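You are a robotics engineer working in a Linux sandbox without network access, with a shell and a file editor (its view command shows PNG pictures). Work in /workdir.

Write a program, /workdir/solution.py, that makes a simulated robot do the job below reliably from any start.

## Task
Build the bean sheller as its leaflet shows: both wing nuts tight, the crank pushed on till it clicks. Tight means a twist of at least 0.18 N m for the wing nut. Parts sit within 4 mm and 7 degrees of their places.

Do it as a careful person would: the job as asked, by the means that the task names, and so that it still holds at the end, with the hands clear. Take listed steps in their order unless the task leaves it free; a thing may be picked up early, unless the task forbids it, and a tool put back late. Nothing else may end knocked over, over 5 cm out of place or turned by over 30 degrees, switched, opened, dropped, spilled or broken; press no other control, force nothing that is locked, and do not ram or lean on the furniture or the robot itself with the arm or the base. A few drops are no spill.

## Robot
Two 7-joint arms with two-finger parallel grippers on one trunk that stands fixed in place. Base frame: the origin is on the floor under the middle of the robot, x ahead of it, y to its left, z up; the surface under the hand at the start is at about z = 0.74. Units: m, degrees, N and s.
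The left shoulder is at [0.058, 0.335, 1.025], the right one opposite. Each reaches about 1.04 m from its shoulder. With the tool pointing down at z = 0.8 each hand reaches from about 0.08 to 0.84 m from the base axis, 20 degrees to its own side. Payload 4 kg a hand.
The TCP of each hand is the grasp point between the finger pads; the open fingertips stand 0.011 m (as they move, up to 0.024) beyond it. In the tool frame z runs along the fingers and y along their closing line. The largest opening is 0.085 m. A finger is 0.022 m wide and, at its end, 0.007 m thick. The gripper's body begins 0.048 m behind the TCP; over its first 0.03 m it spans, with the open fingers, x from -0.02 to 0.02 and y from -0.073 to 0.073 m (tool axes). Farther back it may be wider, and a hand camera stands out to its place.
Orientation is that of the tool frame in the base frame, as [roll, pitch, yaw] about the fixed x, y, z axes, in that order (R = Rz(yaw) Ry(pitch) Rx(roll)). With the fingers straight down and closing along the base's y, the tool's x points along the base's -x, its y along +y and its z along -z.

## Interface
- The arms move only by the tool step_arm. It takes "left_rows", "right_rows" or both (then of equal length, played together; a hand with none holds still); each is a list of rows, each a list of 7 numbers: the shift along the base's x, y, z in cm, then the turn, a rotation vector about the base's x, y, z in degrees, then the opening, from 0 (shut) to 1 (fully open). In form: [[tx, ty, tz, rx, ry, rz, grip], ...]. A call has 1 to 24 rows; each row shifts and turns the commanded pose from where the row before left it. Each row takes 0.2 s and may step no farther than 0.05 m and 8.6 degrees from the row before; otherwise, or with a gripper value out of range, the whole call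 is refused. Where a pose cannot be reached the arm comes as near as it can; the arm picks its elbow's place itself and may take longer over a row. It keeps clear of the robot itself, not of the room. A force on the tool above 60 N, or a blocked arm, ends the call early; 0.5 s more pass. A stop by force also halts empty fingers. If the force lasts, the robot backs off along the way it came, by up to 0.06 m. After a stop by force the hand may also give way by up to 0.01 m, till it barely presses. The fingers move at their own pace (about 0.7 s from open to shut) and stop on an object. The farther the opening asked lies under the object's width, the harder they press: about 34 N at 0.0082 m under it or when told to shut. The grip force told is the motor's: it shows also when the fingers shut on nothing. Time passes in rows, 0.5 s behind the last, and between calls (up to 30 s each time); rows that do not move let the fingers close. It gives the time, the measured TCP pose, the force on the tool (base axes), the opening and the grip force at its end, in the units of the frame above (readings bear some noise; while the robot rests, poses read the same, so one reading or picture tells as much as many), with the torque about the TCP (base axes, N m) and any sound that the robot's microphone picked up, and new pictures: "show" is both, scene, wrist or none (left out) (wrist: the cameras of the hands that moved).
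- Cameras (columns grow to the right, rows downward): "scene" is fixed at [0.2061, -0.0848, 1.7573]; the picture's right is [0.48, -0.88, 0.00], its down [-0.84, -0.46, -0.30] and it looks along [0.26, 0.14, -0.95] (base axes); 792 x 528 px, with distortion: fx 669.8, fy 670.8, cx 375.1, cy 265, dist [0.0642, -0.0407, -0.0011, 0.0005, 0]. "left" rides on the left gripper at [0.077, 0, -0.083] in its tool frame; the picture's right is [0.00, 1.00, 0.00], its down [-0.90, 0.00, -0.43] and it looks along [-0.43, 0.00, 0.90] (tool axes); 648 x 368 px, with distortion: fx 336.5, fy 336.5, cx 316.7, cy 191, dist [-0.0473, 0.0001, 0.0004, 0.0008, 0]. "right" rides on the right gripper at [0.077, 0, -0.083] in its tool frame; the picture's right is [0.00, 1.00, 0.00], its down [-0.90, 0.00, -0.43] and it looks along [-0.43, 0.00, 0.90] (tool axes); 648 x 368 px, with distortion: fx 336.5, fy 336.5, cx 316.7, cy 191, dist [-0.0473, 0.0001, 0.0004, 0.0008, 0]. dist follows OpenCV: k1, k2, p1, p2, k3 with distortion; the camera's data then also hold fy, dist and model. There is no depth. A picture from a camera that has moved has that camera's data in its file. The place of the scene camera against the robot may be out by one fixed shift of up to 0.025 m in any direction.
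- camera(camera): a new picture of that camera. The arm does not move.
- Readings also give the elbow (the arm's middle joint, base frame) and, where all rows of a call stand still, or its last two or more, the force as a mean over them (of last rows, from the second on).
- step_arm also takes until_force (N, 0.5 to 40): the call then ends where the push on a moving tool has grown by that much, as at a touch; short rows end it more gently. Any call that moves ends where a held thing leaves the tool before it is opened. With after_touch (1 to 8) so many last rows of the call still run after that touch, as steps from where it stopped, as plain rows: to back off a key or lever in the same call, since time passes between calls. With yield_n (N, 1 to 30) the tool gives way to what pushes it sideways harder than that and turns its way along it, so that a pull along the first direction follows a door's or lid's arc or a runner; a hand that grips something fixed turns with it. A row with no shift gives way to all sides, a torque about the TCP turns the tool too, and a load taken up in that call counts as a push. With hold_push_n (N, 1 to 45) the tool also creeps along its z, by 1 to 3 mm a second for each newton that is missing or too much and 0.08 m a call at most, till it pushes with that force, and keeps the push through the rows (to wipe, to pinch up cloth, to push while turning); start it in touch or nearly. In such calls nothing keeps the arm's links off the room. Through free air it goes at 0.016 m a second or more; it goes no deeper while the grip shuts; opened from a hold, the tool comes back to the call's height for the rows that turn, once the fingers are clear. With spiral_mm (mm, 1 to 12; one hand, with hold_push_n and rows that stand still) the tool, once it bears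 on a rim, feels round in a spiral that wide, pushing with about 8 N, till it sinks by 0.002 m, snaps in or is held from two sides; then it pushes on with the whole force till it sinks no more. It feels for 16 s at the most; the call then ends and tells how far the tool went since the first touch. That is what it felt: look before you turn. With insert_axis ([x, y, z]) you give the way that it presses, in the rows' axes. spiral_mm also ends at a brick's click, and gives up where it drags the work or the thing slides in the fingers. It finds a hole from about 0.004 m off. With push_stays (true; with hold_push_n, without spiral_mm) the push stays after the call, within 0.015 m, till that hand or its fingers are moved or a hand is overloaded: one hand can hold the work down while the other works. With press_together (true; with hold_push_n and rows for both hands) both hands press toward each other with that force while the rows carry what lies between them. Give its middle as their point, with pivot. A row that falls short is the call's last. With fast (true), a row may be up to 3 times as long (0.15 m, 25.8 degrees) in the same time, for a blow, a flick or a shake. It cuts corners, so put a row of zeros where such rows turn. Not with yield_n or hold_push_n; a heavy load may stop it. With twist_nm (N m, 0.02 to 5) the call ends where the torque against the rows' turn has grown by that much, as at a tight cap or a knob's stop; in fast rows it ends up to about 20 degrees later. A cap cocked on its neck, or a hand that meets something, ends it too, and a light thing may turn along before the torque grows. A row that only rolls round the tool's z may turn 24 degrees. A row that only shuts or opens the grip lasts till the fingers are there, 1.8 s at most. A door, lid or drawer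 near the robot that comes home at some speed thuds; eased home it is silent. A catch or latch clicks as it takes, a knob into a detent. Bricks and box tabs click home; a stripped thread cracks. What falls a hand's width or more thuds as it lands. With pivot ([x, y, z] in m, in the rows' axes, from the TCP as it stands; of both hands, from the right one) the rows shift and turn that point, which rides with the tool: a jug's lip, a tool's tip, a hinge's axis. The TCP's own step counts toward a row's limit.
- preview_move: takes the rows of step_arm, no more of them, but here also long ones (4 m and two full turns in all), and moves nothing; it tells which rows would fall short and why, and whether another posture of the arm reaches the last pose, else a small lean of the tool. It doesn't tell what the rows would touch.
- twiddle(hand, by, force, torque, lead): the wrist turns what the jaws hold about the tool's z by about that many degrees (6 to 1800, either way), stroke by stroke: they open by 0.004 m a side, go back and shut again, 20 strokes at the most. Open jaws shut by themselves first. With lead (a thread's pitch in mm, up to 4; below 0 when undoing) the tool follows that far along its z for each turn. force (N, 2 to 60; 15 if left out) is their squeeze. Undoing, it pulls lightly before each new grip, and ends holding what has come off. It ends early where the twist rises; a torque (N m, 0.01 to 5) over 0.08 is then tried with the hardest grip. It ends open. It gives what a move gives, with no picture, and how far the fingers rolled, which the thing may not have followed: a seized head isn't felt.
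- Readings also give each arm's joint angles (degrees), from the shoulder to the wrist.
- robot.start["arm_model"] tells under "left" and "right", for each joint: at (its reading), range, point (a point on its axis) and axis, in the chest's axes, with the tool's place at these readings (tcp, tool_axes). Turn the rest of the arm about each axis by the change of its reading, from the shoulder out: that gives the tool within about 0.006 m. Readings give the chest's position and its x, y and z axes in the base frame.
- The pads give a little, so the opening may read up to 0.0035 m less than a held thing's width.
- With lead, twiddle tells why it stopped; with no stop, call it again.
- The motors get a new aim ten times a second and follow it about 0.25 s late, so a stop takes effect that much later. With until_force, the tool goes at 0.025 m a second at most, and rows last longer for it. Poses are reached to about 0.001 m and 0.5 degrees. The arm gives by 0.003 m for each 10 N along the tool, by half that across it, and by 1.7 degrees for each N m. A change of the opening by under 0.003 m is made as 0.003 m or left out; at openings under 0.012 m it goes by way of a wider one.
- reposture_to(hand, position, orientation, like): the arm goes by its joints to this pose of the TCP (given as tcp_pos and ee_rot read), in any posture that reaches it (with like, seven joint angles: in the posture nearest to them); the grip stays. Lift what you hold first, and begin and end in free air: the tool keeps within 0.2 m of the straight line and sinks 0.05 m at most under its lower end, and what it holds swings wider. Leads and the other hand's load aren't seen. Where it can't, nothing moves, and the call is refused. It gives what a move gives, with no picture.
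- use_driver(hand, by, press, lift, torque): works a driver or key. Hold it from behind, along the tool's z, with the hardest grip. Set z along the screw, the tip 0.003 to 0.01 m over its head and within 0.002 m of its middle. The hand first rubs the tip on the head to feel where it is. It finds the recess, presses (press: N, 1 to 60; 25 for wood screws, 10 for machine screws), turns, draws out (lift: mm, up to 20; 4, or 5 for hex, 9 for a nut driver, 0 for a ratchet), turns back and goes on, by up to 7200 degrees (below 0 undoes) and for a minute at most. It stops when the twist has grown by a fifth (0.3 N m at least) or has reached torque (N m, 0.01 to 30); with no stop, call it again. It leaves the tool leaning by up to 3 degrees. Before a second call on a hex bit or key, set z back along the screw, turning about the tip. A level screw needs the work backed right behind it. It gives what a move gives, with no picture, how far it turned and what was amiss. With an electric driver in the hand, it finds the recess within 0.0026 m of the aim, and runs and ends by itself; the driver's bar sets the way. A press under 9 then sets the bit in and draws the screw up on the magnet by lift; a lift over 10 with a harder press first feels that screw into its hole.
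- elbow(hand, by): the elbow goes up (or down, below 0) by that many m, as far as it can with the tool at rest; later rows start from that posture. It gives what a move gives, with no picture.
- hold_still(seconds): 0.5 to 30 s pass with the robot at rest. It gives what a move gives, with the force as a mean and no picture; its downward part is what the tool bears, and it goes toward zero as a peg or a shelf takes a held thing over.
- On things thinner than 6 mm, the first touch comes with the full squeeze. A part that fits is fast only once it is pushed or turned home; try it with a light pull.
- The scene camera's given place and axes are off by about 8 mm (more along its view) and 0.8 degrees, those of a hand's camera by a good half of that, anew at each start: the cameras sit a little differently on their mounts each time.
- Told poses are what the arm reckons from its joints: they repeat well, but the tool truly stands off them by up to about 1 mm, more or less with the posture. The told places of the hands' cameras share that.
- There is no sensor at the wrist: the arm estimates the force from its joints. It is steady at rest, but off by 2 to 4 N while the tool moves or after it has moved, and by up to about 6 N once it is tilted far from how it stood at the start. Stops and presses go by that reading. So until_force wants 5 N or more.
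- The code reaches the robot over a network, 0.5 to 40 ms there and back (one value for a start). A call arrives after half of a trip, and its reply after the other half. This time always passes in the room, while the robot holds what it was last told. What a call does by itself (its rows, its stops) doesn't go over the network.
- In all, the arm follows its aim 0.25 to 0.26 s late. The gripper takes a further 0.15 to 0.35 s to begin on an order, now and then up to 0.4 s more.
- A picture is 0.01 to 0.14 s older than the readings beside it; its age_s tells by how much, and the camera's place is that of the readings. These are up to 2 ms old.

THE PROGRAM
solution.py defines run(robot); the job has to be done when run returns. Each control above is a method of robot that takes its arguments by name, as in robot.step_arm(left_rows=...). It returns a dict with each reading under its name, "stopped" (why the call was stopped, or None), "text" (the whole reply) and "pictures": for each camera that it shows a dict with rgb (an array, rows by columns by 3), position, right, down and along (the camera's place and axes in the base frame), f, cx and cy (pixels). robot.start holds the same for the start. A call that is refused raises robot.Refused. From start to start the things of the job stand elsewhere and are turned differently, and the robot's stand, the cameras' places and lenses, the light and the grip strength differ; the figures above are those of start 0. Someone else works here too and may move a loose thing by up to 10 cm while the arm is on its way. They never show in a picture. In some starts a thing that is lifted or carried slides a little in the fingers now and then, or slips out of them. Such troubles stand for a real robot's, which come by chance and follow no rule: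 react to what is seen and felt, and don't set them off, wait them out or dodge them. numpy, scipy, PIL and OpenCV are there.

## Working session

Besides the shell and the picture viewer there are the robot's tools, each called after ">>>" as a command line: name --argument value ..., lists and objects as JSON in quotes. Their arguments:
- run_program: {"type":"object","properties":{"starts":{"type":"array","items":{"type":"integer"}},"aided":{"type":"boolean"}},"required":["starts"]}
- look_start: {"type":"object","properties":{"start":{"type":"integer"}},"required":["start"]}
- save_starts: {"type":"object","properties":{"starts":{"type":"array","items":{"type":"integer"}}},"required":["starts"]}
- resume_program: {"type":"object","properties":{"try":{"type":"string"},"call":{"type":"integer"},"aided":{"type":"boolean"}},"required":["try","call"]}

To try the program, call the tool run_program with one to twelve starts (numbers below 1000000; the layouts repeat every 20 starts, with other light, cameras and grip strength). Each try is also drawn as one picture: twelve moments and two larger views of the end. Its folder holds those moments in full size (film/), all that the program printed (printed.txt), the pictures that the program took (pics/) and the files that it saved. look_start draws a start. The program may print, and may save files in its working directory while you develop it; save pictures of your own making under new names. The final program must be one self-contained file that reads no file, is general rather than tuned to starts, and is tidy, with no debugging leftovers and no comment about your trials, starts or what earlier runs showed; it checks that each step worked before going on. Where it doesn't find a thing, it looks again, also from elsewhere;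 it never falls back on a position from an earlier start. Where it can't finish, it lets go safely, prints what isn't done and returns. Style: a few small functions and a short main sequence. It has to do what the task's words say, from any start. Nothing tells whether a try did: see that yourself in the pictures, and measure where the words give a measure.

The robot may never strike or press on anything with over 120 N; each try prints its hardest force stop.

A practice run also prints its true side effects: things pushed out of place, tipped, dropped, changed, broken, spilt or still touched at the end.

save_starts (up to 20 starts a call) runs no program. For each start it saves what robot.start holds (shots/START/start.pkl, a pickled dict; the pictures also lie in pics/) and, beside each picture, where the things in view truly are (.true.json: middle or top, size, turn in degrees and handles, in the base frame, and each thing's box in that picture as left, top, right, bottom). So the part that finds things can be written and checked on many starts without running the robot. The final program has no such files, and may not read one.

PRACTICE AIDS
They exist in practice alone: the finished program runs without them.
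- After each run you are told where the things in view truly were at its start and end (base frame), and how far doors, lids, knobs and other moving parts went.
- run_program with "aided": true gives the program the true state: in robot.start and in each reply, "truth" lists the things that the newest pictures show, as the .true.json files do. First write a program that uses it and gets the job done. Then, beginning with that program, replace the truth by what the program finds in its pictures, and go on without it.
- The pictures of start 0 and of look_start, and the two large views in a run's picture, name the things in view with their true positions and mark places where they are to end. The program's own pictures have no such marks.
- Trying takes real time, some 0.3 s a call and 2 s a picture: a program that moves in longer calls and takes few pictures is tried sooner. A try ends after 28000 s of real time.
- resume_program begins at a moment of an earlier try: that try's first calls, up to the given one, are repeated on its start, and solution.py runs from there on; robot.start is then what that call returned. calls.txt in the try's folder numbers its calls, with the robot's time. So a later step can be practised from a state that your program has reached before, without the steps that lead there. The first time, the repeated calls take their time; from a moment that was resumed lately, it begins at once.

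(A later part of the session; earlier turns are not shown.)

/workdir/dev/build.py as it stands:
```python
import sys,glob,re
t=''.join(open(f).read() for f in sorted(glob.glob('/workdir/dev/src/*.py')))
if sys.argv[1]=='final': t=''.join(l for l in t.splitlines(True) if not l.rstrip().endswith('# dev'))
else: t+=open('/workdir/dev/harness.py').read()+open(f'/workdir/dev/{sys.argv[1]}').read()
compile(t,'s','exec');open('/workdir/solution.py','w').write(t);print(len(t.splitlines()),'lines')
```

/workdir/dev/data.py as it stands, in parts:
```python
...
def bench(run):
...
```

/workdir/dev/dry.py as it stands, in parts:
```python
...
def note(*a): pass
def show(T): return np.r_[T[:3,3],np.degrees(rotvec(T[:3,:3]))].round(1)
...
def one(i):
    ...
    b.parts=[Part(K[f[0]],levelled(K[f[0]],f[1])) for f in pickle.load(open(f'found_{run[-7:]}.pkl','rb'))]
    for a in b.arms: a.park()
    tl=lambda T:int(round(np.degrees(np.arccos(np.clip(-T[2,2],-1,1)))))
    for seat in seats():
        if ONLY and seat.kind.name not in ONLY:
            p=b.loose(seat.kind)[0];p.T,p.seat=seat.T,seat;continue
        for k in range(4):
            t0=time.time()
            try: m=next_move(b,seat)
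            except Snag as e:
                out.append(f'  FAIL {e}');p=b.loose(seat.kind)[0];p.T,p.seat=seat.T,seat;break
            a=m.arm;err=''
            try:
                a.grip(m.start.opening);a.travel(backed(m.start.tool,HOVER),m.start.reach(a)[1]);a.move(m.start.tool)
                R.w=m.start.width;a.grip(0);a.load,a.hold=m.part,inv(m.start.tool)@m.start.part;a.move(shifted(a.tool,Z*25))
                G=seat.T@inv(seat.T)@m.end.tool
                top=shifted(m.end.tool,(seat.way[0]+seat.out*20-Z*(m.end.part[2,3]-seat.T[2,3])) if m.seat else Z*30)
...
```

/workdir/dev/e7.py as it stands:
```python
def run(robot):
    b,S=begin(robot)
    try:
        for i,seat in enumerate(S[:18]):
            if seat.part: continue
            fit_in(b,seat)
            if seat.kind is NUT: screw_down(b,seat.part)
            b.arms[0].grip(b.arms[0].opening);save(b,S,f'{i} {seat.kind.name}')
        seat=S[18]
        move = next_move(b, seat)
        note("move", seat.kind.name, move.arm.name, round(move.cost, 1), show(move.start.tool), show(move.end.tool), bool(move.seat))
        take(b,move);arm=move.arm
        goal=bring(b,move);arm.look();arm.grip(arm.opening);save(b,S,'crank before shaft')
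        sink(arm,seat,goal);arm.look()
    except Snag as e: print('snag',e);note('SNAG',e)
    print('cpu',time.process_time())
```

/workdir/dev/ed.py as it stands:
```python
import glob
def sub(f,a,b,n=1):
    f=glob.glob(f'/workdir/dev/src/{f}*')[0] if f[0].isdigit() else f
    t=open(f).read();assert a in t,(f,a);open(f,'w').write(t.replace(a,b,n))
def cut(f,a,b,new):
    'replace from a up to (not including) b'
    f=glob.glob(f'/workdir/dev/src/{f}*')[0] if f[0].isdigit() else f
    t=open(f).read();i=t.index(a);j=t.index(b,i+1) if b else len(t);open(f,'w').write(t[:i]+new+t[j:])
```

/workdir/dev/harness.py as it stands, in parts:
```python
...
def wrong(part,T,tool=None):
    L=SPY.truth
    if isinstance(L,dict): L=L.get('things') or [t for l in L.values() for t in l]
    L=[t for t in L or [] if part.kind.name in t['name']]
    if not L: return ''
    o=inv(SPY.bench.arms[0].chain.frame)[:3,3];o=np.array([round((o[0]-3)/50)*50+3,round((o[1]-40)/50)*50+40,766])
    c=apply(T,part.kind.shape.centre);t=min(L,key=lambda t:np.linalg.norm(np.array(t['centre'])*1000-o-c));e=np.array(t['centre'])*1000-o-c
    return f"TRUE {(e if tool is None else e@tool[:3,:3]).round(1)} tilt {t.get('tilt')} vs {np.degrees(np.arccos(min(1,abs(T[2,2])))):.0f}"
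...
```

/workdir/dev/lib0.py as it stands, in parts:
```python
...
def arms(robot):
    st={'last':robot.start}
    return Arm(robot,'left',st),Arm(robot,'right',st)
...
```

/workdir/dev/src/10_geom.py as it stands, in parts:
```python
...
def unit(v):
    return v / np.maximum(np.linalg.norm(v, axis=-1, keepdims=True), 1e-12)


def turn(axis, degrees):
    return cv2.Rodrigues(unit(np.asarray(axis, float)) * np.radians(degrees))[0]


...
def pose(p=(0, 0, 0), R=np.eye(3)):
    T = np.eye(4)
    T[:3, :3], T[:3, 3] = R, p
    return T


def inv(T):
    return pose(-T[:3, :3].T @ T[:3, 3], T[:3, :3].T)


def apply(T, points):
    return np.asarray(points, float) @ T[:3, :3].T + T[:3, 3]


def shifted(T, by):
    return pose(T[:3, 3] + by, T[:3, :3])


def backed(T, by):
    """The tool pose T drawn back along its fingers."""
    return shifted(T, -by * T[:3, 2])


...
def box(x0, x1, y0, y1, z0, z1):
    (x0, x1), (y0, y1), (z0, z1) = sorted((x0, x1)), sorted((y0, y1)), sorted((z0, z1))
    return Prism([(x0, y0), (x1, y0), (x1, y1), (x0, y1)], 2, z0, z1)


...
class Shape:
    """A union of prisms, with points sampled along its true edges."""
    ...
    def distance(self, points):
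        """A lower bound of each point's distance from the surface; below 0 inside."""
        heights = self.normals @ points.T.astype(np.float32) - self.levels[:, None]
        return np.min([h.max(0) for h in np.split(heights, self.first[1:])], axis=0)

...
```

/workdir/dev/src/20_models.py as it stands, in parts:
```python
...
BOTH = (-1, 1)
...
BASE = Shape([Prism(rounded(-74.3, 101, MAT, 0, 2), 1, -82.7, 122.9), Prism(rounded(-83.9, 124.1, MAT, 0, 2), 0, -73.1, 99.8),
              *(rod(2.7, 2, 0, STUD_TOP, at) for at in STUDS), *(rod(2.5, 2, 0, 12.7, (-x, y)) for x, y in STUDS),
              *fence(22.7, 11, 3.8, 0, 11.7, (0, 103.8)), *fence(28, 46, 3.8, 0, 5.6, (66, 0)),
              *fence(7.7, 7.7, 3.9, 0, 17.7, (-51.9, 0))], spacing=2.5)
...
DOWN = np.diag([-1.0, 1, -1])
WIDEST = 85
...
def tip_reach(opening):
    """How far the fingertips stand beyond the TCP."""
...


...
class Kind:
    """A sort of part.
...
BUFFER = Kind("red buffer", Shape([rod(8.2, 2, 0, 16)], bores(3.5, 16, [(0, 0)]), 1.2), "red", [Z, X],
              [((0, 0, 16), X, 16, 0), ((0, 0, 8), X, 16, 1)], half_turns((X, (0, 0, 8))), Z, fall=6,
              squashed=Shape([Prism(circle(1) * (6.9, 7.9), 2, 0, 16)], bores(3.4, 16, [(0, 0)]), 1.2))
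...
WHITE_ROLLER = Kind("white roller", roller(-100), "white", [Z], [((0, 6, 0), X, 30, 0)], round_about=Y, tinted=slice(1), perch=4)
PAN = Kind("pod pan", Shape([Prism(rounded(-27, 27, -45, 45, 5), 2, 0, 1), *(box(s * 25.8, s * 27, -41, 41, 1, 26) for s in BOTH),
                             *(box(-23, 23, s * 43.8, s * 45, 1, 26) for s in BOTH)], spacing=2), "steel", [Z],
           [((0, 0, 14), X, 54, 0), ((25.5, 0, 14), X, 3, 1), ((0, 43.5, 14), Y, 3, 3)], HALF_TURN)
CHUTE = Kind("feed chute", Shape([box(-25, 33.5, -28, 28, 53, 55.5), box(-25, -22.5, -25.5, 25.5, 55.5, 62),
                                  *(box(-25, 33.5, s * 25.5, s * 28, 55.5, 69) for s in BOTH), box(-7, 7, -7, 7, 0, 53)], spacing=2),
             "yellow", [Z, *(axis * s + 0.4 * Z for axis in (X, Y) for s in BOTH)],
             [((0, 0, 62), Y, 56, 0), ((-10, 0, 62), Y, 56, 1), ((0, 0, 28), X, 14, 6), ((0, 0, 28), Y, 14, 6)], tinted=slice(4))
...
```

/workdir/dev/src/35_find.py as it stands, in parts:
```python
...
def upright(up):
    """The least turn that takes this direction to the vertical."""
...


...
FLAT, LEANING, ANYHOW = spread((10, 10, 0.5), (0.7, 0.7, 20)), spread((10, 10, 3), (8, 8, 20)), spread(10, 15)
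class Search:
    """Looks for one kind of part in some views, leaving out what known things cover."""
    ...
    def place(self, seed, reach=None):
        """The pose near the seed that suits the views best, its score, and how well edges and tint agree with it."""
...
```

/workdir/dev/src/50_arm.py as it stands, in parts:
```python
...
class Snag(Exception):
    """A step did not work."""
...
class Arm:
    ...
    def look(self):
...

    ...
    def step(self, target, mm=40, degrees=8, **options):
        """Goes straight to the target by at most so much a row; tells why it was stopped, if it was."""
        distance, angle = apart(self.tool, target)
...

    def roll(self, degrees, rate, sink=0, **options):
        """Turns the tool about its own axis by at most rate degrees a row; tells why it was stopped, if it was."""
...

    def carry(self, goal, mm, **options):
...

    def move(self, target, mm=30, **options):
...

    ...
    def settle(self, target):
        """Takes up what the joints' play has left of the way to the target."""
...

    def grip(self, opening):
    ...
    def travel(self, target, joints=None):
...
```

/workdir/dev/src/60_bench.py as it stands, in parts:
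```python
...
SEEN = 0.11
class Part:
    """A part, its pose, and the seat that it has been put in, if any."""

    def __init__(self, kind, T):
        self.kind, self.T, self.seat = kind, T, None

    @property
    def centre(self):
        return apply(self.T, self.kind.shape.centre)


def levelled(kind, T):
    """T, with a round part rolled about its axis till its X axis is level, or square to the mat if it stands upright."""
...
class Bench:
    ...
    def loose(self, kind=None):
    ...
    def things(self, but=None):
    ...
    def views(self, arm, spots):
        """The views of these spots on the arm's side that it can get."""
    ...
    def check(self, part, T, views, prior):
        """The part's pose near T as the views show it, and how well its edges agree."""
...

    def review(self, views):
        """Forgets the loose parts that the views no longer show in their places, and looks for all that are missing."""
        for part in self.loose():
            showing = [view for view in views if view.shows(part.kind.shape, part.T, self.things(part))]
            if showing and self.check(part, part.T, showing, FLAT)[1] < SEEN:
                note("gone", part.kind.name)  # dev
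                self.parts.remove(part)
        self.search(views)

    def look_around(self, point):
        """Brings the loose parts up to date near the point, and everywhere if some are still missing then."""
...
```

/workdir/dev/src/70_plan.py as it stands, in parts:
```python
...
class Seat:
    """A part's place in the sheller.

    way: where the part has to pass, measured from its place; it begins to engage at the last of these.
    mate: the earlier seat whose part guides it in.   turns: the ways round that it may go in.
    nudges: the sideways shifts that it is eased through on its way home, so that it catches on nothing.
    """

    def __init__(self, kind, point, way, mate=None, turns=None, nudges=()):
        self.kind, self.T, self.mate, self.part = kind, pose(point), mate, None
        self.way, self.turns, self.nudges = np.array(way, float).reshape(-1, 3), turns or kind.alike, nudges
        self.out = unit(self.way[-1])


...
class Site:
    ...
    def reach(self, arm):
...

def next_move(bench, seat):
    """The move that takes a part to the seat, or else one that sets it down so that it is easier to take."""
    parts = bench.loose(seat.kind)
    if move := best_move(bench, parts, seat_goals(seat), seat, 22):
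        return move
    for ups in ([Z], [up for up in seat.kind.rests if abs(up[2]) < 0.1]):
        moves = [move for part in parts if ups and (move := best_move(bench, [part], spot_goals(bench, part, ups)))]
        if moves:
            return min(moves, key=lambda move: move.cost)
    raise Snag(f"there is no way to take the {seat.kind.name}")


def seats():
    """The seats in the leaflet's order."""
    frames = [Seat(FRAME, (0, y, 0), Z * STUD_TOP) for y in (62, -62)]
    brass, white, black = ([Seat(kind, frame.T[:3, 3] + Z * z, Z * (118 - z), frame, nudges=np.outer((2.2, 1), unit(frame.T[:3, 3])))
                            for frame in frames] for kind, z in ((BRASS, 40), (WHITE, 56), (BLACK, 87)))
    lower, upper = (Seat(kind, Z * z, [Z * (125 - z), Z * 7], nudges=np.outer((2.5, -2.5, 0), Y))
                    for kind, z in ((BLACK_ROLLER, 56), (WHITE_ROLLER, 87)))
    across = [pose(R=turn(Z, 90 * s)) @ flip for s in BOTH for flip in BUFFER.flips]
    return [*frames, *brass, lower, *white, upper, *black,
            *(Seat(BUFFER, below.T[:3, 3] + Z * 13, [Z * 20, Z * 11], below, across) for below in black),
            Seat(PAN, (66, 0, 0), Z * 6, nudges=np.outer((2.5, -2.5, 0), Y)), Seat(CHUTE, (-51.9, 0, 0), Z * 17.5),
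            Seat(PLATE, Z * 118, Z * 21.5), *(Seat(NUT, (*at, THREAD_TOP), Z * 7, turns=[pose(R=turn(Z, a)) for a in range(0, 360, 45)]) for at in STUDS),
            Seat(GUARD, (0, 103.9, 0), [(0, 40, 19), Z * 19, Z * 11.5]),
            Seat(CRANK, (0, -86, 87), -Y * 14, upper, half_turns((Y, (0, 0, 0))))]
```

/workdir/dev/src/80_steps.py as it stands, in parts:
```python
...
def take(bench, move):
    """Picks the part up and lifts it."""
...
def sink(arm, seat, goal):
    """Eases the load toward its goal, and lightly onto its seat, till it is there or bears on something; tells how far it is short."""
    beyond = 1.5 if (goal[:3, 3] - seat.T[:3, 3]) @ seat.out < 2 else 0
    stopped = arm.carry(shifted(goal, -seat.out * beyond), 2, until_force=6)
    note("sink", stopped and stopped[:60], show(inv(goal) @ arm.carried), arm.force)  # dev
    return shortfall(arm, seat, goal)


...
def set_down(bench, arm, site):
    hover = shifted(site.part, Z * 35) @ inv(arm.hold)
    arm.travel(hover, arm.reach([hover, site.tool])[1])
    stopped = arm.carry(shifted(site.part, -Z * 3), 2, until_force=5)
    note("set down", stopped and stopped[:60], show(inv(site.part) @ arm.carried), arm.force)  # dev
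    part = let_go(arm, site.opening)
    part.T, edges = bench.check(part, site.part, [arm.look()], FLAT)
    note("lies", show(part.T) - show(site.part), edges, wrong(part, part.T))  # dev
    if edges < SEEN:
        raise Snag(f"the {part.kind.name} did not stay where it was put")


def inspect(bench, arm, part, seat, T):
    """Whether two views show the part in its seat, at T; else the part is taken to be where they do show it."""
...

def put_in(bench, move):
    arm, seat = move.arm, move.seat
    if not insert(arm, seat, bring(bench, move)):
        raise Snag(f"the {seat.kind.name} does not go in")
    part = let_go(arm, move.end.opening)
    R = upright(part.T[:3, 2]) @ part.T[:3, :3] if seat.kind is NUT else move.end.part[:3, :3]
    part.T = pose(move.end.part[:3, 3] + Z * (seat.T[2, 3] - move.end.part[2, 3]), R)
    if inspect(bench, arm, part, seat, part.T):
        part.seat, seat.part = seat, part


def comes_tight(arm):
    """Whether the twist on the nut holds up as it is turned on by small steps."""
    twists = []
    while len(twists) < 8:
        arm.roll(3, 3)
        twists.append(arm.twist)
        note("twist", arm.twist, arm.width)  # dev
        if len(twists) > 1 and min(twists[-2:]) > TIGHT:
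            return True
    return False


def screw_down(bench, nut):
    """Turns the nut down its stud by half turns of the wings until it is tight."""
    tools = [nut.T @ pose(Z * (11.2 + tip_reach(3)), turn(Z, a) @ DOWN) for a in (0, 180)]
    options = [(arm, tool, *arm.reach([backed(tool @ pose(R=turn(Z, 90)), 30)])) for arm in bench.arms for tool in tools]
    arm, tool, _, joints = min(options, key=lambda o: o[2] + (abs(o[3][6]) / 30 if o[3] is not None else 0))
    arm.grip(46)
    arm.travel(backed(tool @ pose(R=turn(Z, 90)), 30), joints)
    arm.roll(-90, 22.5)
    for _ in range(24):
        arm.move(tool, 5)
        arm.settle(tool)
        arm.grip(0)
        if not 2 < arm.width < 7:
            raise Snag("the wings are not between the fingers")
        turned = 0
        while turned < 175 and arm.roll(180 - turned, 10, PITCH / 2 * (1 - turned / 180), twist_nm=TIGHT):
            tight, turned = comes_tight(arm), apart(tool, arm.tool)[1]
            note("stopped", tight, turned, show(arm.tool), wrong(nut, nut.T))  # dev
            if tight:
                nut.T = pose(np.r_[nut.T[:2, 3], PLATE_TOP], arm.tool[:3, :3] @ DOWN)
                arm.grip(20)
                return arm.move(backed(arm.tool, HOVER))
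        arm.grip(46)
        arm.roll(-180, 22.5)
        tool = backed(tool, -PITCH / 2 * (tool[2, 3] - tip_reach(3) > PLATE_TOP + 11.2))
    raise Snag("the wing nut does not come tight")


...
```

View /workdir/pics/a.png

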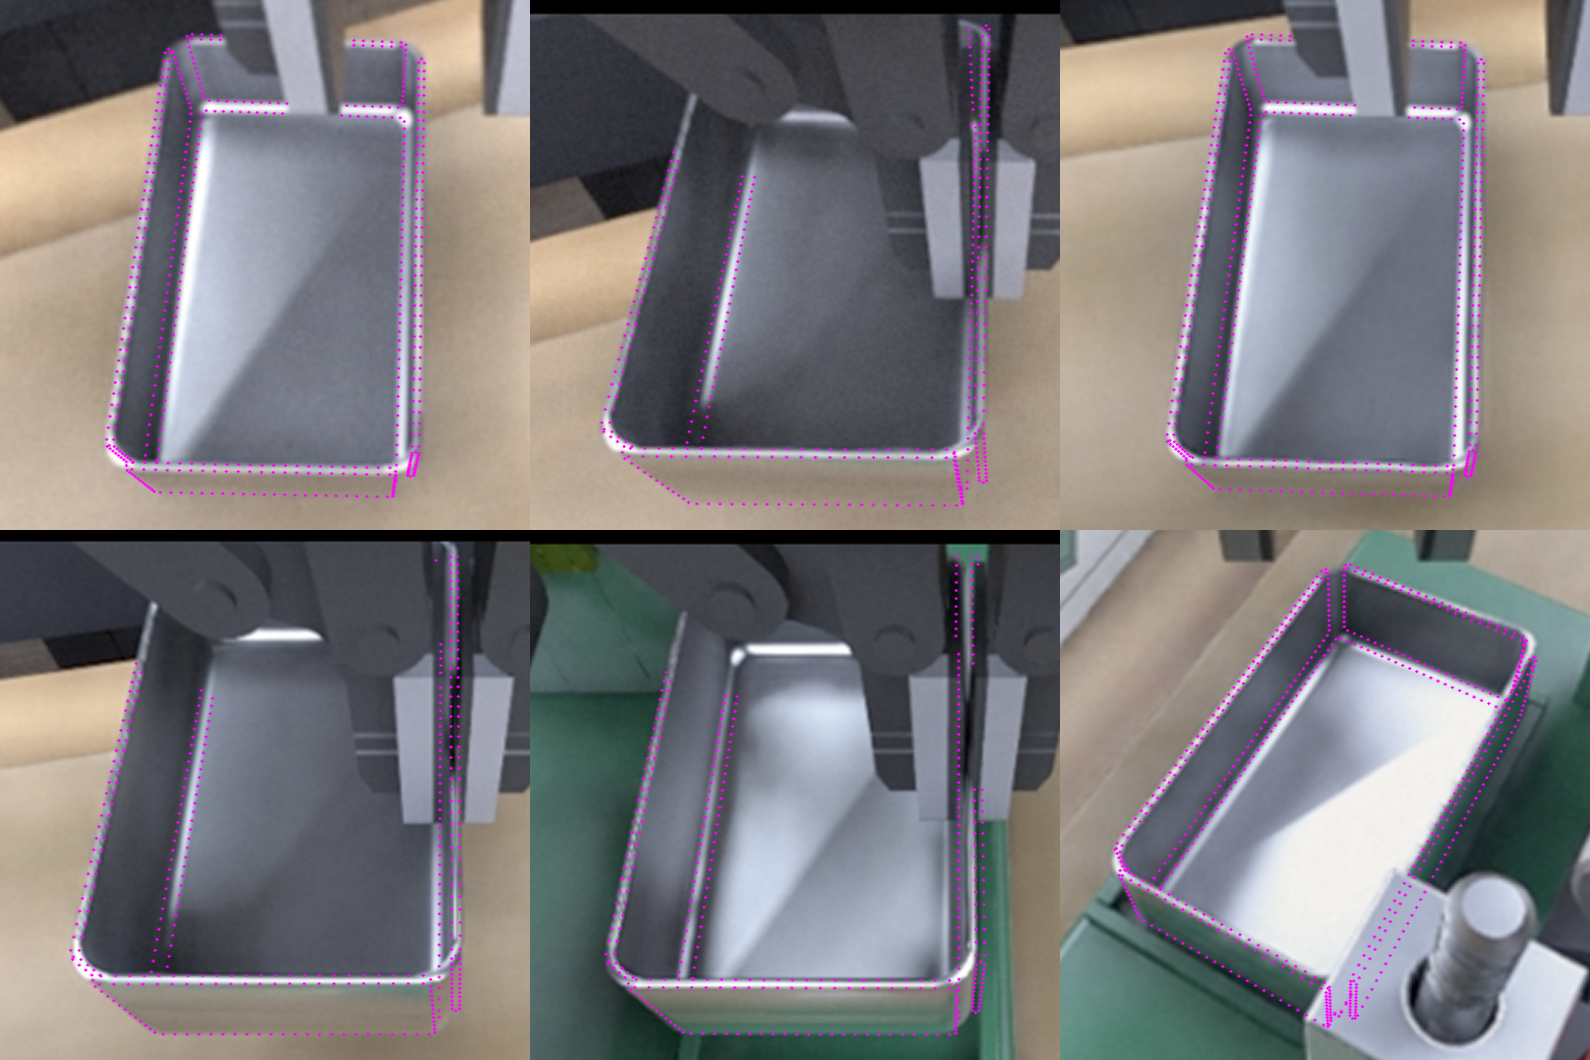

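```bash
cd /workdir/dev; python3 - <<'EOF'
from ed import *
cut('20','PAN = Kind(','''           [((0, 0, 14), X, 54''','''PAN = Kind("pod pan", Shape([box(-23.6, 23.6, -41.6, 41.6, 0, 1), *(box(s * 25.8, s * 27, -41, 41, 2, 26) for s in BOTH),
                             *(box(-23, 23, s * 43.8, s * 45, 2, 26) for s in BOTH)], spacing=2), "steel", [Z],
''')
EOF
for r in 0 21 22 23 36 6; do echo == $r; sed -n '/move red buffer/,/saved 11/p' ../runs/012_start$r/log.txt | grep -v "before grasp\|base seen\|saved" | cut -c1-165 | sed 's/stopped in row.*changed/STOP/'; done | head -120
```

```text
== 0
[393 787s] move red buffer right 7.2 [ 167.39 -282.      8.99 -179.93   -0.     -0.39] [   0.     62.    141.27    0.   -180.      0.  ] True
[403 808s] gripped 14.1 26.9 [-0.8 -1.  -1.3] [ 0.65 -0.55 -0.43 -0.18 -0.37 -0.03]
[405 810s] in hand [ 0.15 -0.06  0.06  0.11  0.79 -0.02] 0.36 14.4 TRUE [ 1.8  0.2 -0.5] tilt 0 vs 0
[409 820s] in hand [ 0.38  0.02 -0.25  0.24  0.68  0.  ] 0.45 14.1 TRUE [-0.8 -0.3  0.2] tilt 0 vs 1
[409 820s] mate seen [-0.48 -0.17 -0.    0.01 -0.01 -0.72] 0.46
[417 829s] sink STOP [ 0.26  0.51  3.92  0.2  -0.14 -0.27] [-0.4 -0.8 -0.3]
[419 847s] spiral [-0.73  0.02 -2.97  0.4  -0.14 -0.37] [-0.81 -4.9   5.5 ]
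[420 848s] sink None [-0.19 -0.41 -2.68 -0.1   0.17 -0.06] [ 0.39 -4.2   2.2 ]
[426 857s] seated [ 0.93 -0.07  2.65 -0.55 -2.36 -0.06] 0.49 3.0 TRUE [1. 0. 3.] tilt 1 vs 0
[427 858s] move red buffer right 8.3 [ 135.36 -269.87   11.51  179.98   -0.      0.44] [   0.    -62.    143.77    0.   -180.      0.  ] True
[437 876s] gripped 6.8 0.1 [-0.2 -0.4  1.9] [-0.12 -0.28 -1.68  0.01  0.14  0.12]
[437 876s] SNAG the red buffer is not between the fingers
[448 921s] move red buffer right 8.2 [ 135.03 -269.57   11.57  179.93   -0.25    0.08] [   0.    -62.    143.77    0.   -180.      0.  ] True
[458 942s] gripped 6.5 0.0 [ 0.19 -2.1   1.3 ] [ 1.08 -0.61 -1.83  0.04  0.32  0.03]
[458 942s] SNAG the red buffer is not between the fingers
[469 987s] move red buffer right 8.1 [ 133.91 -269.72   11.08   -1.1   165.12   -0.  ] [ -1.03 -62.   143.22  -0.   165.     0.  ] True
[479 1003s] gripped 14.4 24.0 [-0.9 -1.5  0.1] [-0.76  0.68 -0.7  -0.15 -0.14  0.44]
[481 1005s] in hand [-0.44  0.02  0.21  0.22 -1.   -0.06] 0.46 14.4 TRUE [-0.4  0.2 -0.5] tilt 0 vs 1
[485 1009s] in hand [ 0.01  0.03  0.02  0.19 -0.56 -0.03] 0.43 14.4 TRUE [ 0.3 -0.1 -0.3] tilt 1 vs 1
[485 1009s] mate seen [ 0.58 -0.13 -0.   -0.01  0.01  0.03] 0.52
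[493 1018s] sink None [-0.23  0.34  2.84  0.04  0.22 -0.09] [-1.1 -1.2  2.9]
[495 1035s] spiral [-2.23 -0.58 -2.64  0.43 -0.27 -0.41] [-0.52 -6.21  9.7 ]
[496 1036s] sink STOP [ 0.26  0.5  -2.46  0.14 -0.07 -0.06] [ 0.1 -1.   0.1]
[503 1057s] seated [ 0.63  0.38  3.13  0.23 -0.08 -0.01] 0.46 3.16 TRUE [0. 1. 4.] tilt 3 vs 0
== 21
[389 800s] move red buffer right 6.7 [ 169.23 -294.56    9.2   -46.51  173.57   -0.14] [  0.    62.   141.27 180.     0.    -0.  ] True
[399 816s] gripped 14.9 26.1 [ 1.2 -3.3 -0.7] [-0.78 -0.24  0.07 -0.07  0.06  0.12]
[401 818s] in hand [ 0.11 -0.01 -0.23 -0.18  0.23 -0.02] 0.44 14.9 TRUE [ 1.  -0.2  0.7] tilt 0 vs 0
[405 827s] in hand [ 1.26 -0.12 -0.7   0.12 -1.79 -0.03] 0.42 14.9 TRUE [-0.7 -0.7  1.3] tilt 1 vs 2
[405 827s] mate seen [ 0.12  0.15 -0.01  0.    0.01 -0.1 ] 0.56
[413 836s] sink None [-0.4   0.09  2.67  0.39  0.08 -0.  ] [ 0.9 -1.8  3.5]
[415 853s] spiral [0.94 5.14 0.04 0.17 0.29 2.9 ] [-3.1  1.9  8.5]
[416 854s] sink None [-0.44 -0.1   0.05 -0.02  0.38  0.3 ] [-3.3  2.5  9.7]
[425 868s] seated [ 2.01 -1.02  4.5   0.81  1.95 -0.27] 0.47 4.81 TRUE [ 2. -1.  6.] tilt 8 vs 0
[426 869s] move red buffer right 6.8 [  67.47 -351.64   21.13   46.5   173.54   -0.07] [   0.    -62.    141.27    0.   -180.      0.  ] True
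[436 887s] gripped 14.4 30.0 [ 0.2 -1.2 -1.3] [ 0.08  0.02  0.27  0.12  0.32 -0.12]
[438 888s] in hand [ 0.29 -0.02 -0.   -0.06 -2.65  0.05] 0.44 14.4 TRUE [ 1.2 -0.3  0. ] tilt 0 vs 3
[441 892s] in hand [-0.56  0.01 -0.41  0.23  3.44 -0.01] 0.46 14.4 TRUE [-0.   0.3  0.7] tilt 3 vs 3
[441 892s] mate seen [ 0.6  -0.34 -0.01  0.02  0.01 -0.31] 0.5
[449 901s] sink STOP [-0.11  0.91  3.12 -0.03  0.12  0.12] [ 0.9 -2.5  0.1]
[451 918s] spiral [-0.19  3.29 -1.38  0.27  0.32  2.72] [-1.3  0.4  6.3]
[452 919s] sink None [-0.13 -0.32 -1.38  0.07 -0.08  0.02] [-0.2  1.5  5.9]
[459 941s] seated [ 2.35 -0.55  5.05 -0.64  2.99  0.1 ] 0.45 5.5 TRUE [2. 0. 6.] tilt 8 vs 0
== 22
[388 801s] move red buffer right 8.2 [ 178.71 -362.88   11.39  168.68  -45.2    22.54] [  -1.03   62.    143.22 -178.46   -0.    -23.49] True
[398 821s] gripped 14.4 22.2 [ 0.2 -1.4  0.5] [ 0.17 -0.29  0.3   0.29 -0.28  0.07]
[400 823s] in hand [-0.29 -0.05 -0.39 -0.29  1.02 -0.03] 0.44 14.4 TRUE [-0.5  0.6 -0.1] tilt 0 vs 1
[404 827s] in hand [ 0.03 -0.03 -0.31 -0.05  1.38 -0.01] 0.4 14.4 TRUE [-0.1 -0.   0.5] tilt 1 vs 1
[404 827s] mate seen [-0.17 -0.25 -0.01 -0.02 -0.    0.36] 0.53
[412 836s] sink None [-0.12 -0.13  2.22 -0.09  0.07  0.05] [ 0.1 -2.2  4.3]
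[414 853s] spiral [-2.01  0.57 -2.38 -0.09 -0.42 -0.25] [-3.5 -6.8  8.1]
[415 855s] sink STOP [ 0.19  0.29 -2.18 -0.09  0.07  0.15] [-1.1 -3.1  0.9]
[421 867s] seated [ 0.96  0.96  2.83  0.15 -1.99 -0.27] 0.49 3.12 TRUE [1. 1. 4.] tilt 2 vs 0
[422 868s] move red buffer right 6.9 [  79.1  -345.52   20.82  173.78  -46.56    0.32] [   0.    -62.    141.27    0.   -180.      0.  ] True
[432 887s] gripped 7.2 0.1 [ 1.6 -1.1  0.4] [-0.85  0.08 -0.41  0.04 -0.33  0.23]
[432 887s] SNAG the red buffer is not between the fingers
[443 934s] gone red buffer
[443 934s] found red buffer [  74.08 -268.12  -14.52    0.3     0.21 -180.  ] [0.49 0.91]
[443 934s] move red buffer right 6.2 [  73.96 -268.2    20.75 -173.79  -46.57   -0.35] [   0.    -62.    141.27    0.   -180.      0.  ] True
[453 954s] gripped 13.7 36.3 [ 0.7 -2.3 -0.5] [-0.01 -0.52  0.26  0.2  -0.06 -0.08]
[455 956s] in hand [ 0.38  0.16 -0.01 -0.02 -2.1  -0.04] 0.42 13.7 TRUE [ 0.4 -0.2 -0.3] tilt 1 vs 2
[459 965s] in hand [-0.57 -0.15 -0.13  0.52  1.75  0.01] 0.44 13.7 TRUE [ 0.8 -0.3 -0.4] tilt 2 vs 2
[459 965s] mate seen [ 0.03 -0.14 -0.01  0.    0.01  0.26] 0.51
[467 974s] sink STOP [-0.5   0.71  3.61  0.07 -0.05  0.01] [ 0.5 -0.8  1.3]
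[469 991s] spiral [-1.39 -1.25 -2.8   0.57  0.05  0.01] [ 3.5 -4.8  8. ]
[470 992s] sink STOP [ 0.21  0.09 -2.6   0.37 -0.15 -0.09] [ 2.3 -0.8  0.6]
[477 1013s] seated [ 0.18  0.81  1.75  0.31 -3.09 -0.21] 0.47 2.21 TRUE [-1.  1.  4.] tilt 4 vs 0
== 23
[398 823s] move red buffer right 6.8 [  23.4  -241.98   21.3   -46.5   173.53    0.12] [   0.     62.    141.27    0.   -180.      0.  ] True
[408 839s] gripped 14.1 25.0 [2.  0.2 2. ] [ 0.1  -0.17 -0.09 -0.23 -0.11  0.02]
[410 840s] in hand [ 0.01 -0.12 -0.32 -0.01  0.57  0.07] 0.44 14.1 TRUE [-0.5 -0.4  0.3] tilt 0 vs 0
[414 860s] in hand [-0.03  0.03 -0.05  0.34  1.37 -0.09] 0.44 14.1 TRUE [-0.   0.1  0.2] tilt 0 vs 1
[414 860s] mate seen [-0.7  -0.61  0.    0.   -0.   -0.46] 0.26
[422 869s] sink STOP [ 0.16  0.77  4.84  0.17 -0.04 -0.22] [ 1.4 -0.8  1.4]
[424 873s] spiral [ 0.1  -0.78 -0.85  0.57  0.26 -0.1 ] [1.1 0.6 3. ]
[425 874s] sink None [-0.15  0.73 -0.06 -0.03  0.16 -0.11] [-1.  -0.7  0.1]
[431 882s] seated [ 0.94  0.61  4.5   0.24 -1.96 -0.16] 0.48 4.79 TRUE [1. 1. 5.] tilt 2 vs 0
[432 884s] move red buffer right 6.8 [  19.65 -350.78   21.14  155.78  -89.94    0.69] [   0.    -62.    141.27    0.   -180.      0.  ] True
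[443 904s] gripped 13.7 26.7 [ 1.  -0.7  2.2] [ 0.52 -0.67  0.17 -0.37  0.21  0.43]
[445 906s] in hand [-0.21 -0.03  0.52  0.19 -1.12 -0.09] 0.44 13.7 TRUE [ 1.1 -0.6 -0.5] tilt 0 vs 1
[449 918s] in hand [-0.25  0.04 -0.1   0.26  1.35 -0.09] 0.45 13.7 TRUE [-0.4  0.2 -0.1] tilt 1 vs 1
[449 918s] mate seen [-0.13 -1.   -0.01  0.03  0.   -0.33] 0.42
[457 928s] sink None [-0.37  0.08  2.81  0.37 -0.01 -0.2 ] [ 0.6 -0.6  4.8]
[459 936s] spiral [-0.26 -1.3  -3.31 -0.42  0.31 -1.8 ] [ 1.1 -0.2  3. ]
[460 937s] sink None [-0.5   0.18  0.1  -0.13  0.1   0.  ] [ 1.2 -0.3  0.1]
[467 958s] seated [-0.14 -1.04  0.01 -1.51 -0.    0.01] 0.46 0.23 TRUE [0. 0. 1.] tilt 0 vs 0
== 36
[411 860s] move red buffer right 8.4 [  23.41 -365.77   22.71 -148.71   85.87   19.08] [ -1.03  62.   143.22  -0.   165.     0.  ] True
[421 881s] gripped 14.4 25.5 [ 3.4   1.19 -0.1 ] [ 0.97 -0.68  0.25  0.07  0.22  0.35]
[423 883s] in hand [-0.27 -0.12  0.39  0.1  -2.   -0.01] 0.42 14.4 TRUE [ 0.3  0.3 -0.6] tilt 0 vs 2
[427 895s] in hand [-0.25  0.12 -0.02  0.17  0.4  -0.04] 0.44 14.4 TRUE [ 1.2  0.3 -0.2] tilt 2 vs 0
[427 895s] mate seen [-0.51 -0.19  0.    0.01 -0.01 -0.05] 0.45
[435 904s] sink None [ 0.21  0.5   1.72 -0.04 -0.01  0.24] [ 1.4 -0.5  2.4]
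[441 911s] seated [ 0.37  0.24  0.61 -0.79 -2.16 -0.05] 0.49 0.95 TRUE [0. 1. 1.] tilt 0 vs 0
[442 912s] move red buffer right 6.9 [  67.78 -340.94   21.24  173.78  -46.57    0.47] [   0.    -62.    141.27    0.   -180.      0.  ] True
[452 932s] gripped 14.0 28.9 [ 0.8  1.7 -0.2] [ 0.72 -0.58 -0.23  0.01  0.43 -0.42]
[454 934s] in hand [ 0.67 -0.14 -0.11  0.78 -4.14  0.01] 0.41 14.0 TRUE [ 0.6  0.2 -0.4] tilt 2 vs 4
[457 944s] in hand [-0.95  0.33 -0.2   0.36  4.1   0.03] 0.45 14.0 TRUE [-0.1 -0.1  0.2] tilt 4 vs 4
[457 944s] mate seen [ 0.37 -0.61  0.    0.01  0.    0.6 ] 0.44
[465 954s] sink None [ 0.16  0.34  0.3  -0.2  -0.13  0.3 ] [2.4 2.3 1. ]
[472 975s] seated [ 1.4  -0.83  0.35 -0.48 -1.26 -0.22] 0.47 0.55 TRUE [1. 0. 1.] tilt 0 vs 0
== 6
[413 792s] move red buffer right 8.2 [  34.66 -333.56   23.31  -83.29  144.12   10.55] [ -1.03  62.   143.22  -0.   165.     0.  ] True
[423 810s] gripped 14.3 24.2 [ 1.1 -1.3  0.4] [0.13 0.41 0.02 0.29 0.26 0.14]
[425 812s] in hand [-0.77  0.09  0.22 -0.71 -1.13  0.16] 0.46 14.3 TRUE [ 1.6 -0.1 -0.4] tilt 1 vs 1
[431 828s] in hand [-0.14 -0.26  0.32 -0.37 -0.17  0.07] 0.44 14.3 TRUE [ 1.2 -0.2 -1.4] tilt 1 vs 1
[431 828s] mate seen [-0.63 -0.9   0.01  0.01 -0.01 -0.27] 0.26
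[439 837s] sink None [0.44 0.09 1.33 0.05 0.21 0.1 ] [1. 1. 4.]
[445 845s] seated [-0.13  0.12  7.04 -0.34 -0.52  0.02] 0.49 7.13 TRUE [0. 1. 8.] tilt 1 vs 0
[446 846s] move red buffer right 6.6 [  22.38 -169.77   20.89   46.5   173.54    0.25] [   0.    -62.    141.27    0.   -180.      0.  ] True
[458 863s] gripped 14.3 24.9 [0.7 1.  1.3] [ 1.25  0.   -0.6  -0.21 -0.4  -0.07]
[460 864s] in hand [-0.04 -0.06  0.24  0.   -0.59  0.05] 0.39 14.3 TRUE [ 1.   0.1 -1. ] tilt 0 vs 2
[464 869s] in hand [-0.12  0.02 -0.2  -0.01  0.96  0.01] 0.44 14.3 TRUE [ 0.9  0.3 -0.8] tilt 2 vs 1
[464 869s] mate seen [-0.34  0.9  -0.01 -0.02 -0.01 -0.62] 0.46
[472 878s] sink None [ 0.31  0.56  2.06  0.03  0.14 -0.32] [0.2 0.4 2.7]
[474 895s] spiral [-1.14  3.67 -2.31  0.53  0.34  2.38] [-0.2  0.9  8.1]
[475 896s] sink None [-0.18 -0.41 -2.14  0.04 -0.06  0.08] [2.6 2.3 3.7]
[482 918s] seated [ 2.44 -0.03  4.12 -1.31  1.86 -0.16] 0.46 4.46 TRUE [2. 1. 5.] tilt 4 vs 0
```

```bash
cd /workdir/dev; python3 - <<'EOF'
from ed import *
sub('60','''    """A part, its pose, and the seat that it has been put in, if any."""

    def __init__(self, kind, T):
        self.kind, self.T, self.seat = kind, T, None
''','''    """A part, its pose, whether that has been seen from close by, and the seat that it has been put in, if any."""

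    def __init__(self, kind, T):
        self.kind, self.T, self.studied, self.seat = kind, T, False, None
''')
sub('60','''    def review(self''','''    def study(self, part):
        """Makes sure, from close by, how the part lies; tells whether it is still there."""
        (x, y, z), size = part.centre, part.kind.shape.radius
        spots = [((x, abs(y), z), 150 + 1.5 * size, yaw, -10) for yaw in (-50, 40)]
        if views := self.views(self.arms[int(y < 0)], spots):
            search, centre = Search(part.kind, views, self.things(part)), apply(part.T, part.kind.patch.centre)
            known, rival = search.settle(part.T, range(len(views)), FLAT), search.place(centre, 8)
            _, T, (edges, _) = rival if rival[0] > 1.04 * known[0] else known
            note("studied", part.kind.name, known[0], known[2], rival[0], rival[2], show(T @ inv(part.T))[3:], wrong(part, T))  # dev
            if edges < SEEN:
                return False
            part.T = levelled(part.kind, T)
        part.studied = True
        return True

    def candidates(self, kind):
        """The loose parts of this kind, seen from close by; only one that has come to lie on the base, if there is such."""
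        for _ in range(4):
            gone = [part for part in self.loose(kind) if not part.studied and not self.study(part)]
            if not gone and (parts := self.loose(kind)):
                return [part for part in parts if BASE.distance(np.r_[part.centre[:2], -1][None])[0] < 0] or parts
            self.parts = [part for part in self.parts if part not in gone]
            self.look_around(gone[0].centre if gone else np.zeros(3))
        raise Snag(f"the {kind.name} cannot be found")

    def review(self''')
sub('70','''def next_move(bench, seat):
    """The move that takes a part to the seat, or else one that sets it down so that it is easier to take."""
    parts = bench.loose(seat.kind)
''','''def next_move(bench, seat, parts):
    """The move that takes one of the parts to the seat, or else one that sets it down so that it is easier to take."""
''')
sub('70','''    nudges: the sideways shifts that it is eased through on its way home, so that it catches on nothing.
''','''    nudges: the sideways shifts that it is eased through on its way home, so that it catches on nothing.
    push: the force that it may take to get it in, in N.
''')
sub('70','turns=None, nudges=()):','turns=None, nudges=(), push=6):')
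sub('70','self.out = unit(self.way[-1])','self.out, self.push = unit(self.way[-1]), push')
sub('70','below, across) for','below, across, push=13) for')
sub('70','nudges=np.outer((2.5, -2.5, 0), Y)), Seat(CHUTE','nudges=1.8 * np.array([X + Y, Y - X, -X - Y, X - Y, 0 * X])), Seat(CHUTE')
sub('80','next_move(bench, seat)','next_move(bench, seat, bench.candidates(seat.kind))')
sub('80','''    beyond = 1.5 if (goal[:3, 3] - seat.T[:3, 3]) @ seat.out < 2 else 0
    stopped = arm.carry(shifted(goal, -seat.out * beyond), 2, until_force=6)''','''    beyond = 1.5 * ((goal[:3, 3] - seat.T[:3, 3]) @ seat.out < 2) + 0.3 * (seat.push - 6)
    stopped = arm.carry(shifted(goal, -seat.out * beyond), 2, until_force=seat.push)''')
sub('80','''def comes_tight''','''def best_posture(bench, tools):
    """Of these tool poses, the one that an arm can come down on best: that arm, the pose and the joint angles above it."""
    options = [(arm, tool, *arm.reach([backed(tool, 30), tool])) for arm in bench.arms for tool in tools]
    arm, tool, cost, joints = min(options, key=lambda o: o[2] + (0 if o[3] is None else np.abs(o[3][6]) / 30))
    if joints is None:
        raise Snag("neither arm can reach the place")
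    return arm, tool, joints


def comes_tight''')
sub('80','''def put_in(''','''def press_home(arm, part):
    """Presses the part down with the shut fingertips."""
    top = apply(part.T, part.kind.shape.corners)[:, 2].max()
    tool = pose((*part.centre[:2], top + tip_reach(4)), upright(-arm.tool[:3, 2]) @ arm.tool[:3, :3])
    arm.grip(4)
    arm.move(backed(tool, 16))
    stopped = arm.step(backed(tool, -6), 2, until_force=16)
    note("pressed", bool(stopped), show(inv(tool) @ arm.tool), arm.force)  # dev
    arm.move(backed(tool, 45))
    arm.grip(WIDEST)


def put_in(''')
sub('80','''    if inspect(bench''','''    if seat.kind is BUFFER:
        press_home(arm, part)
    if inspect(bench''')
cut('80','''    tools = [nut.T @ pose(Z * (11.2''','''    arm.roll(-90''','''    arm, halfway, joints = best_posture(bench, [nut.T @ pose(Z * (11.2 + tip_reach(3)), turn(Z, 90 * s) @ DOWN) for s in BOTH])
    tool = halfway @ pose(R=turn(Z, -90))
    arm.grip(46)
    arm.travel(backed(halfway, 30), joints)
''')
sub('80','''    part.T, edges = bench.check(part, site.part, [arm.look()], FLAT)
    note("lies", show(part.T) - show(site.part), edges, wrong(part, part.T))  # dev
    if edges < SEEN:
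        raise Snag(f"the {part.kind.name} did not stay where it was put")
''','''    part.T, part.studied = site.part, False
''')
sub('dry.py','next_move(b,seat)','next_move(b,seat,b.loose(seat.kind))')
sub('e7.py','next_move(b, seat)','next_move(b, seat,b.candidates(seat.kind))')
EOF
python3 build.py e7.py
```

```text
1677 lines
```

>>> resume_program --try "012_start36" --call 578 --aided true

```text
start 36: the program ran to its end; ended at 2050 s after 183 calls; force stops 0; side effects: none; picture: runs/018_start36/film.png
truly, at the start (base frame, m): side frame middle [0.623, 0.28, 0.811], turned -90.0 degrees; brass bearing middle [0.613, -0.038, 0.76], turned -45.0 degrees; white bearing middle [0.7, -0.144, 0.755], turned -42.0 degrees; black bearing middle [0.702, -0.271, 0.752], turned -107.0 degrees; red buffer middle [0.621, -0.251, 0.76], turned -58.0 degrees; side frame middle [0.623, 0.34, 0.811], turned -90.0 degrees; brass bearing middle [0.695, -0.205, 0.748], turned 0.0 degrees; white bearing middle [0.634, -0.106, 0.767], turned -91.0 degrees; black bearing middle [0.587, -0.205, 0.764], turned -26.0 degrees; red buffer middle [0.576, -0.275, 0.76], turned -90.0 degrees; black roller middle [0.527, 0.397, 0.772], turned 0.0 degrees; white roller middle [0.457, 0.386, 0.772], turned 0.0 degrees; feed chute middle [0.626, 0.437, 0.786], turned 11.0 degrees; gear guard middle [0.706, 0.387, 0.795], turned 13.0 degrees; top plate middle [0.383, 0.385, 0.765], turned -90.0 degrees; pod pan middle [0.379, 0.185, 0.765], turned 10.0 degrees
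truly, at the end (base frame, m): side frame middle [0.48, 0.133, 0.825], turned 66.0 degrees; brass bearing middle [0.53, 0.247, 0.814], turned -113.0 degrees; white bearing middle [0.479, 0.133, 0.837], turned -114.0 degrees; black bearing middle [0.479, 0.134, 0.865], turned -114.0 degrees; red buffer middle [0.48, 0.134, 0.875], turned 119.0 degrees; side frame middle [0.53, 0.247, 0.825], turned 67.0 degrees; brass bearing middle [0.479, 0.133, 0.814], turned -114.0 degrees; white bearing middle [0.53, 0.248, 0.837], turned -113.0 degrees; black roller middle [0.508, 0.199, 0.822], turned -24.0 degrees; white roller middle [0.504, 0.19, 0.853], turned -24.0 degrees; feed chute middle [0.461, 0.21, 0.8], turned -114.0 degrees; gear guard middle [0.706, 0.387, 0.795], turned 13.0 degrees; top plate middle [0.505, 0.191, 0.888], turned 67.0 degrees; pod pan middle [0.565, 0.165, 0.779], turned 66.0 degrees; wing nut middle [0.388, -0.049, 0.759], turned -16.0 degrees; wing nut middle [0.455, -0.29, 0.759], turned 174.0 degrees
snag the wing nut could not be fitted
cpu 582.059752844
```

```bash
cd /workdir; cat runs/018_start36/log.txt | cut -c1-200; cat runs/018_start36/texts.txt | sed 's/[a-z]* joints allow a turn about the tool.s z of//' | cut -c1-300 | tail -4
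```

```text
[578 1149s] restored /workdir/runs/012_start36/state_0578.pkl
[583 1168s] studied wing nut 91.11 [0.11 0.05] 239.8 [0.28 0.23] [ 4.93 16.3   0.64] TRUE [ 0.4  0.3 -0.5] tilt 90 vs 90
[587 1192s] studied wing nut 98.34 [0.1  0.16] 266.89 [0.3  0.29] [-6.95 15.14 -0.79] TRUE [ 0.1  0.1 -0.5] tilt 90 vs 90
[587 1192s] move wing nut right 17.9 [-106.61 -370.88    6.12  105.86  -73.05   59.58] [  6.36  60.56 161.9   18.45 149.68   4.72] True
[592 1240s] before grasp [ 0.27  1.14 -0.1   0.03 -0.56  0.5 ] 0.3 TRUE [-0.1 -1.  -0.4] tilt 90 vs 90
[599 1250s] gripped 28.1 6.4 [ 8.82 10.08 14.2 ] [ 1.16 -6.66 -3.93  0.66 -0.34  0.44]
[599 1250s] SNAG the wing nut is not between the fingers
[614 1305s] gone wing nut
[614 1305s] found wing nut [ -92.23 -399.82   -6.71  -17.59 -118.07 -118.23] [0.29 0.52]
[618 1333s] studied wing nut 244.23 [0.27 0.34] 244.06 [0.27 0.34] [-0.08 -0.08 -0.97] TRUE [ 0.3  0.2 -0. ] tilt 90 vs 90
[618 1333s] move wing nut left 18.6 [ -96.89 -371.08    6.61   96.38  -90.15   57.18] [ 17.95  76.31 161.16  80.5  130.9  -30.96] True
[624 1390s] before grasp [ 0.82  0.29 -0.01  0.29  0.14  0.08] 0.28 TRUE [-0.5 -0.1 -0. ] tilt 90 vs 90
[631 1400s] gripped 26.3 1.4 [-1.81  2.8   4.1 ] [ 0.32  0.39 -1.77 -0.33 -0.01 -0.01]
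[631 1400s] SNAG the wing nut is not between the fingers
[645 1460s] move wing nut left 18.6 [ -96.2  -370.82    6.64   96.66  -90.02   57.26] [ 17.95  76.31 161.16  80.5  130.9  -30.96] True
[651 1516s] before grasp [ 0.31 -1.45 -0.02 -3.46 -0.61 -1.77] 0.17 TRUE [-0.3 -1.6 -0. ] tilt 90 vs 90
[658 1525s] gripped 26.3 0.1 [-1.31  4.4   6.8 ] [ 0.79 -0.5  -1.28 -0.02 -0.3   0.11]
[658 1525s] SNAG the wing nut is not between the fingers
[672 1586s] gone wing nut
[672 1586s] gone wing nut
[672 1586s] found wing nut [ -92.63 -396.75   -6.85  -30.71 -121.17 -124.6 ] [0.28 0.57]
[672 1586s] found wing nut [-162.53 -131.     -6.69   91.12    0.91  -25.15] [0.29 0.31]
[676 1614s] studied wing nut 247.1 [0.27 0.29] 245.87 [0.27 0.29] [ 0.12  0.08 -0.39] TRUE [ 0.5  0.3 -0. ] tilt 90 vs 90
[680 1622s] studied wing nut 232.16 [0.28 0.16] 232.67 [0.28 0.15] [ 0.26 -0.07 -0.37] TRUE [ 0.2  0.4 -0.1] tilt 90 vs 90
[680 1622s] move wing nut right 18.1 [ -91.3  -367.63    6.58   85.61  -97.41   51.54] [  5.69  59.95 161.16 -34.23 143.54   0.87] True
[685 1668s] before grasp [-0.49  0.72 -0.05 -1.71 -0.47 -0.76] 0.26 TRUE [ 0.7 -0.3  0.1] tilt 90 vs 90
[692 1677s] gripped 35.3 33.8 [-2.49  1.7  11.9 ] [ 2.86  0.25  1.59 -0.16  0.76 -0.18]
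[695 1680s] in hand [ 0.44  4.88 -1.16 -0.03  0.71 -0.06] 0.04 35.3 TRUE [3.1 3.8 5.4] tilt 91 vs 88
[695 1680s] SNAG the wing nut does not sit in the fingers as it should
[708 1734s] found wing nut [ -98.28 -388.39   -2.69    7.84  153.71   86.97] [0.27 0.52]
[712 1761s] studied wing nut 247.77 [0.28 0.25] 251.85 [0.28 0.26] [-0.19 -0.4   0.12] TRUE [-0.4  0.2  0.5] tilt 121 vs 59
[712 1761s] move wing nut left 19.2 [-174.41 -153.56    9.07  -78.4   110.89   28.91] [   6.03   52.64  158.12 -153.75  -25.81  -59.94] True
[713 1792s] SNAG no clear way for the left hand
[725 1837s] move wing nut left 19.2 [-174.41 -153.56    9.07  -78.4   110.89   28.91] [ 10.64  75.97 158.12 122.81 -87.5   53.98] True
[726 1869s] SNAG no clear way for the left hand
[737 1908s] move wing nut left 19.2 [-174.41 -153.56    9.07  -78.4   110.89   28.91] [ 10.64  75.97 158.12 122.81 -87.5   53.98] True
[738 1939s] SNAG no clear way for the left hand
[749 1979s] move wing nut left 19.8 [-174.41 -153.56    9.07  -78.4   110.89   28.91] [ 10.64  75.97 158.12 122.81 -87.5   53.98] True
[750 2010s] SNAG no clear way for the left hand
[761 2050s] SNAG the wing nut could not be fitted
758 reposture_to left {} |  [0.3573, 0.3049, 0.9637] [1.0, 0.5, -0.4] [-0.02, 0.12, -0.08] 0.0853 0.0
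759 camera left {} | taken None None None None None
760 reposture_to left {} |  [0.3572, 0.2444, 0.9638] [0.4, 1.0, -1.0] [-0.2, 0.06, -0.23] 0.0853 0.0
761 camera left {} | taken None None None None None
```

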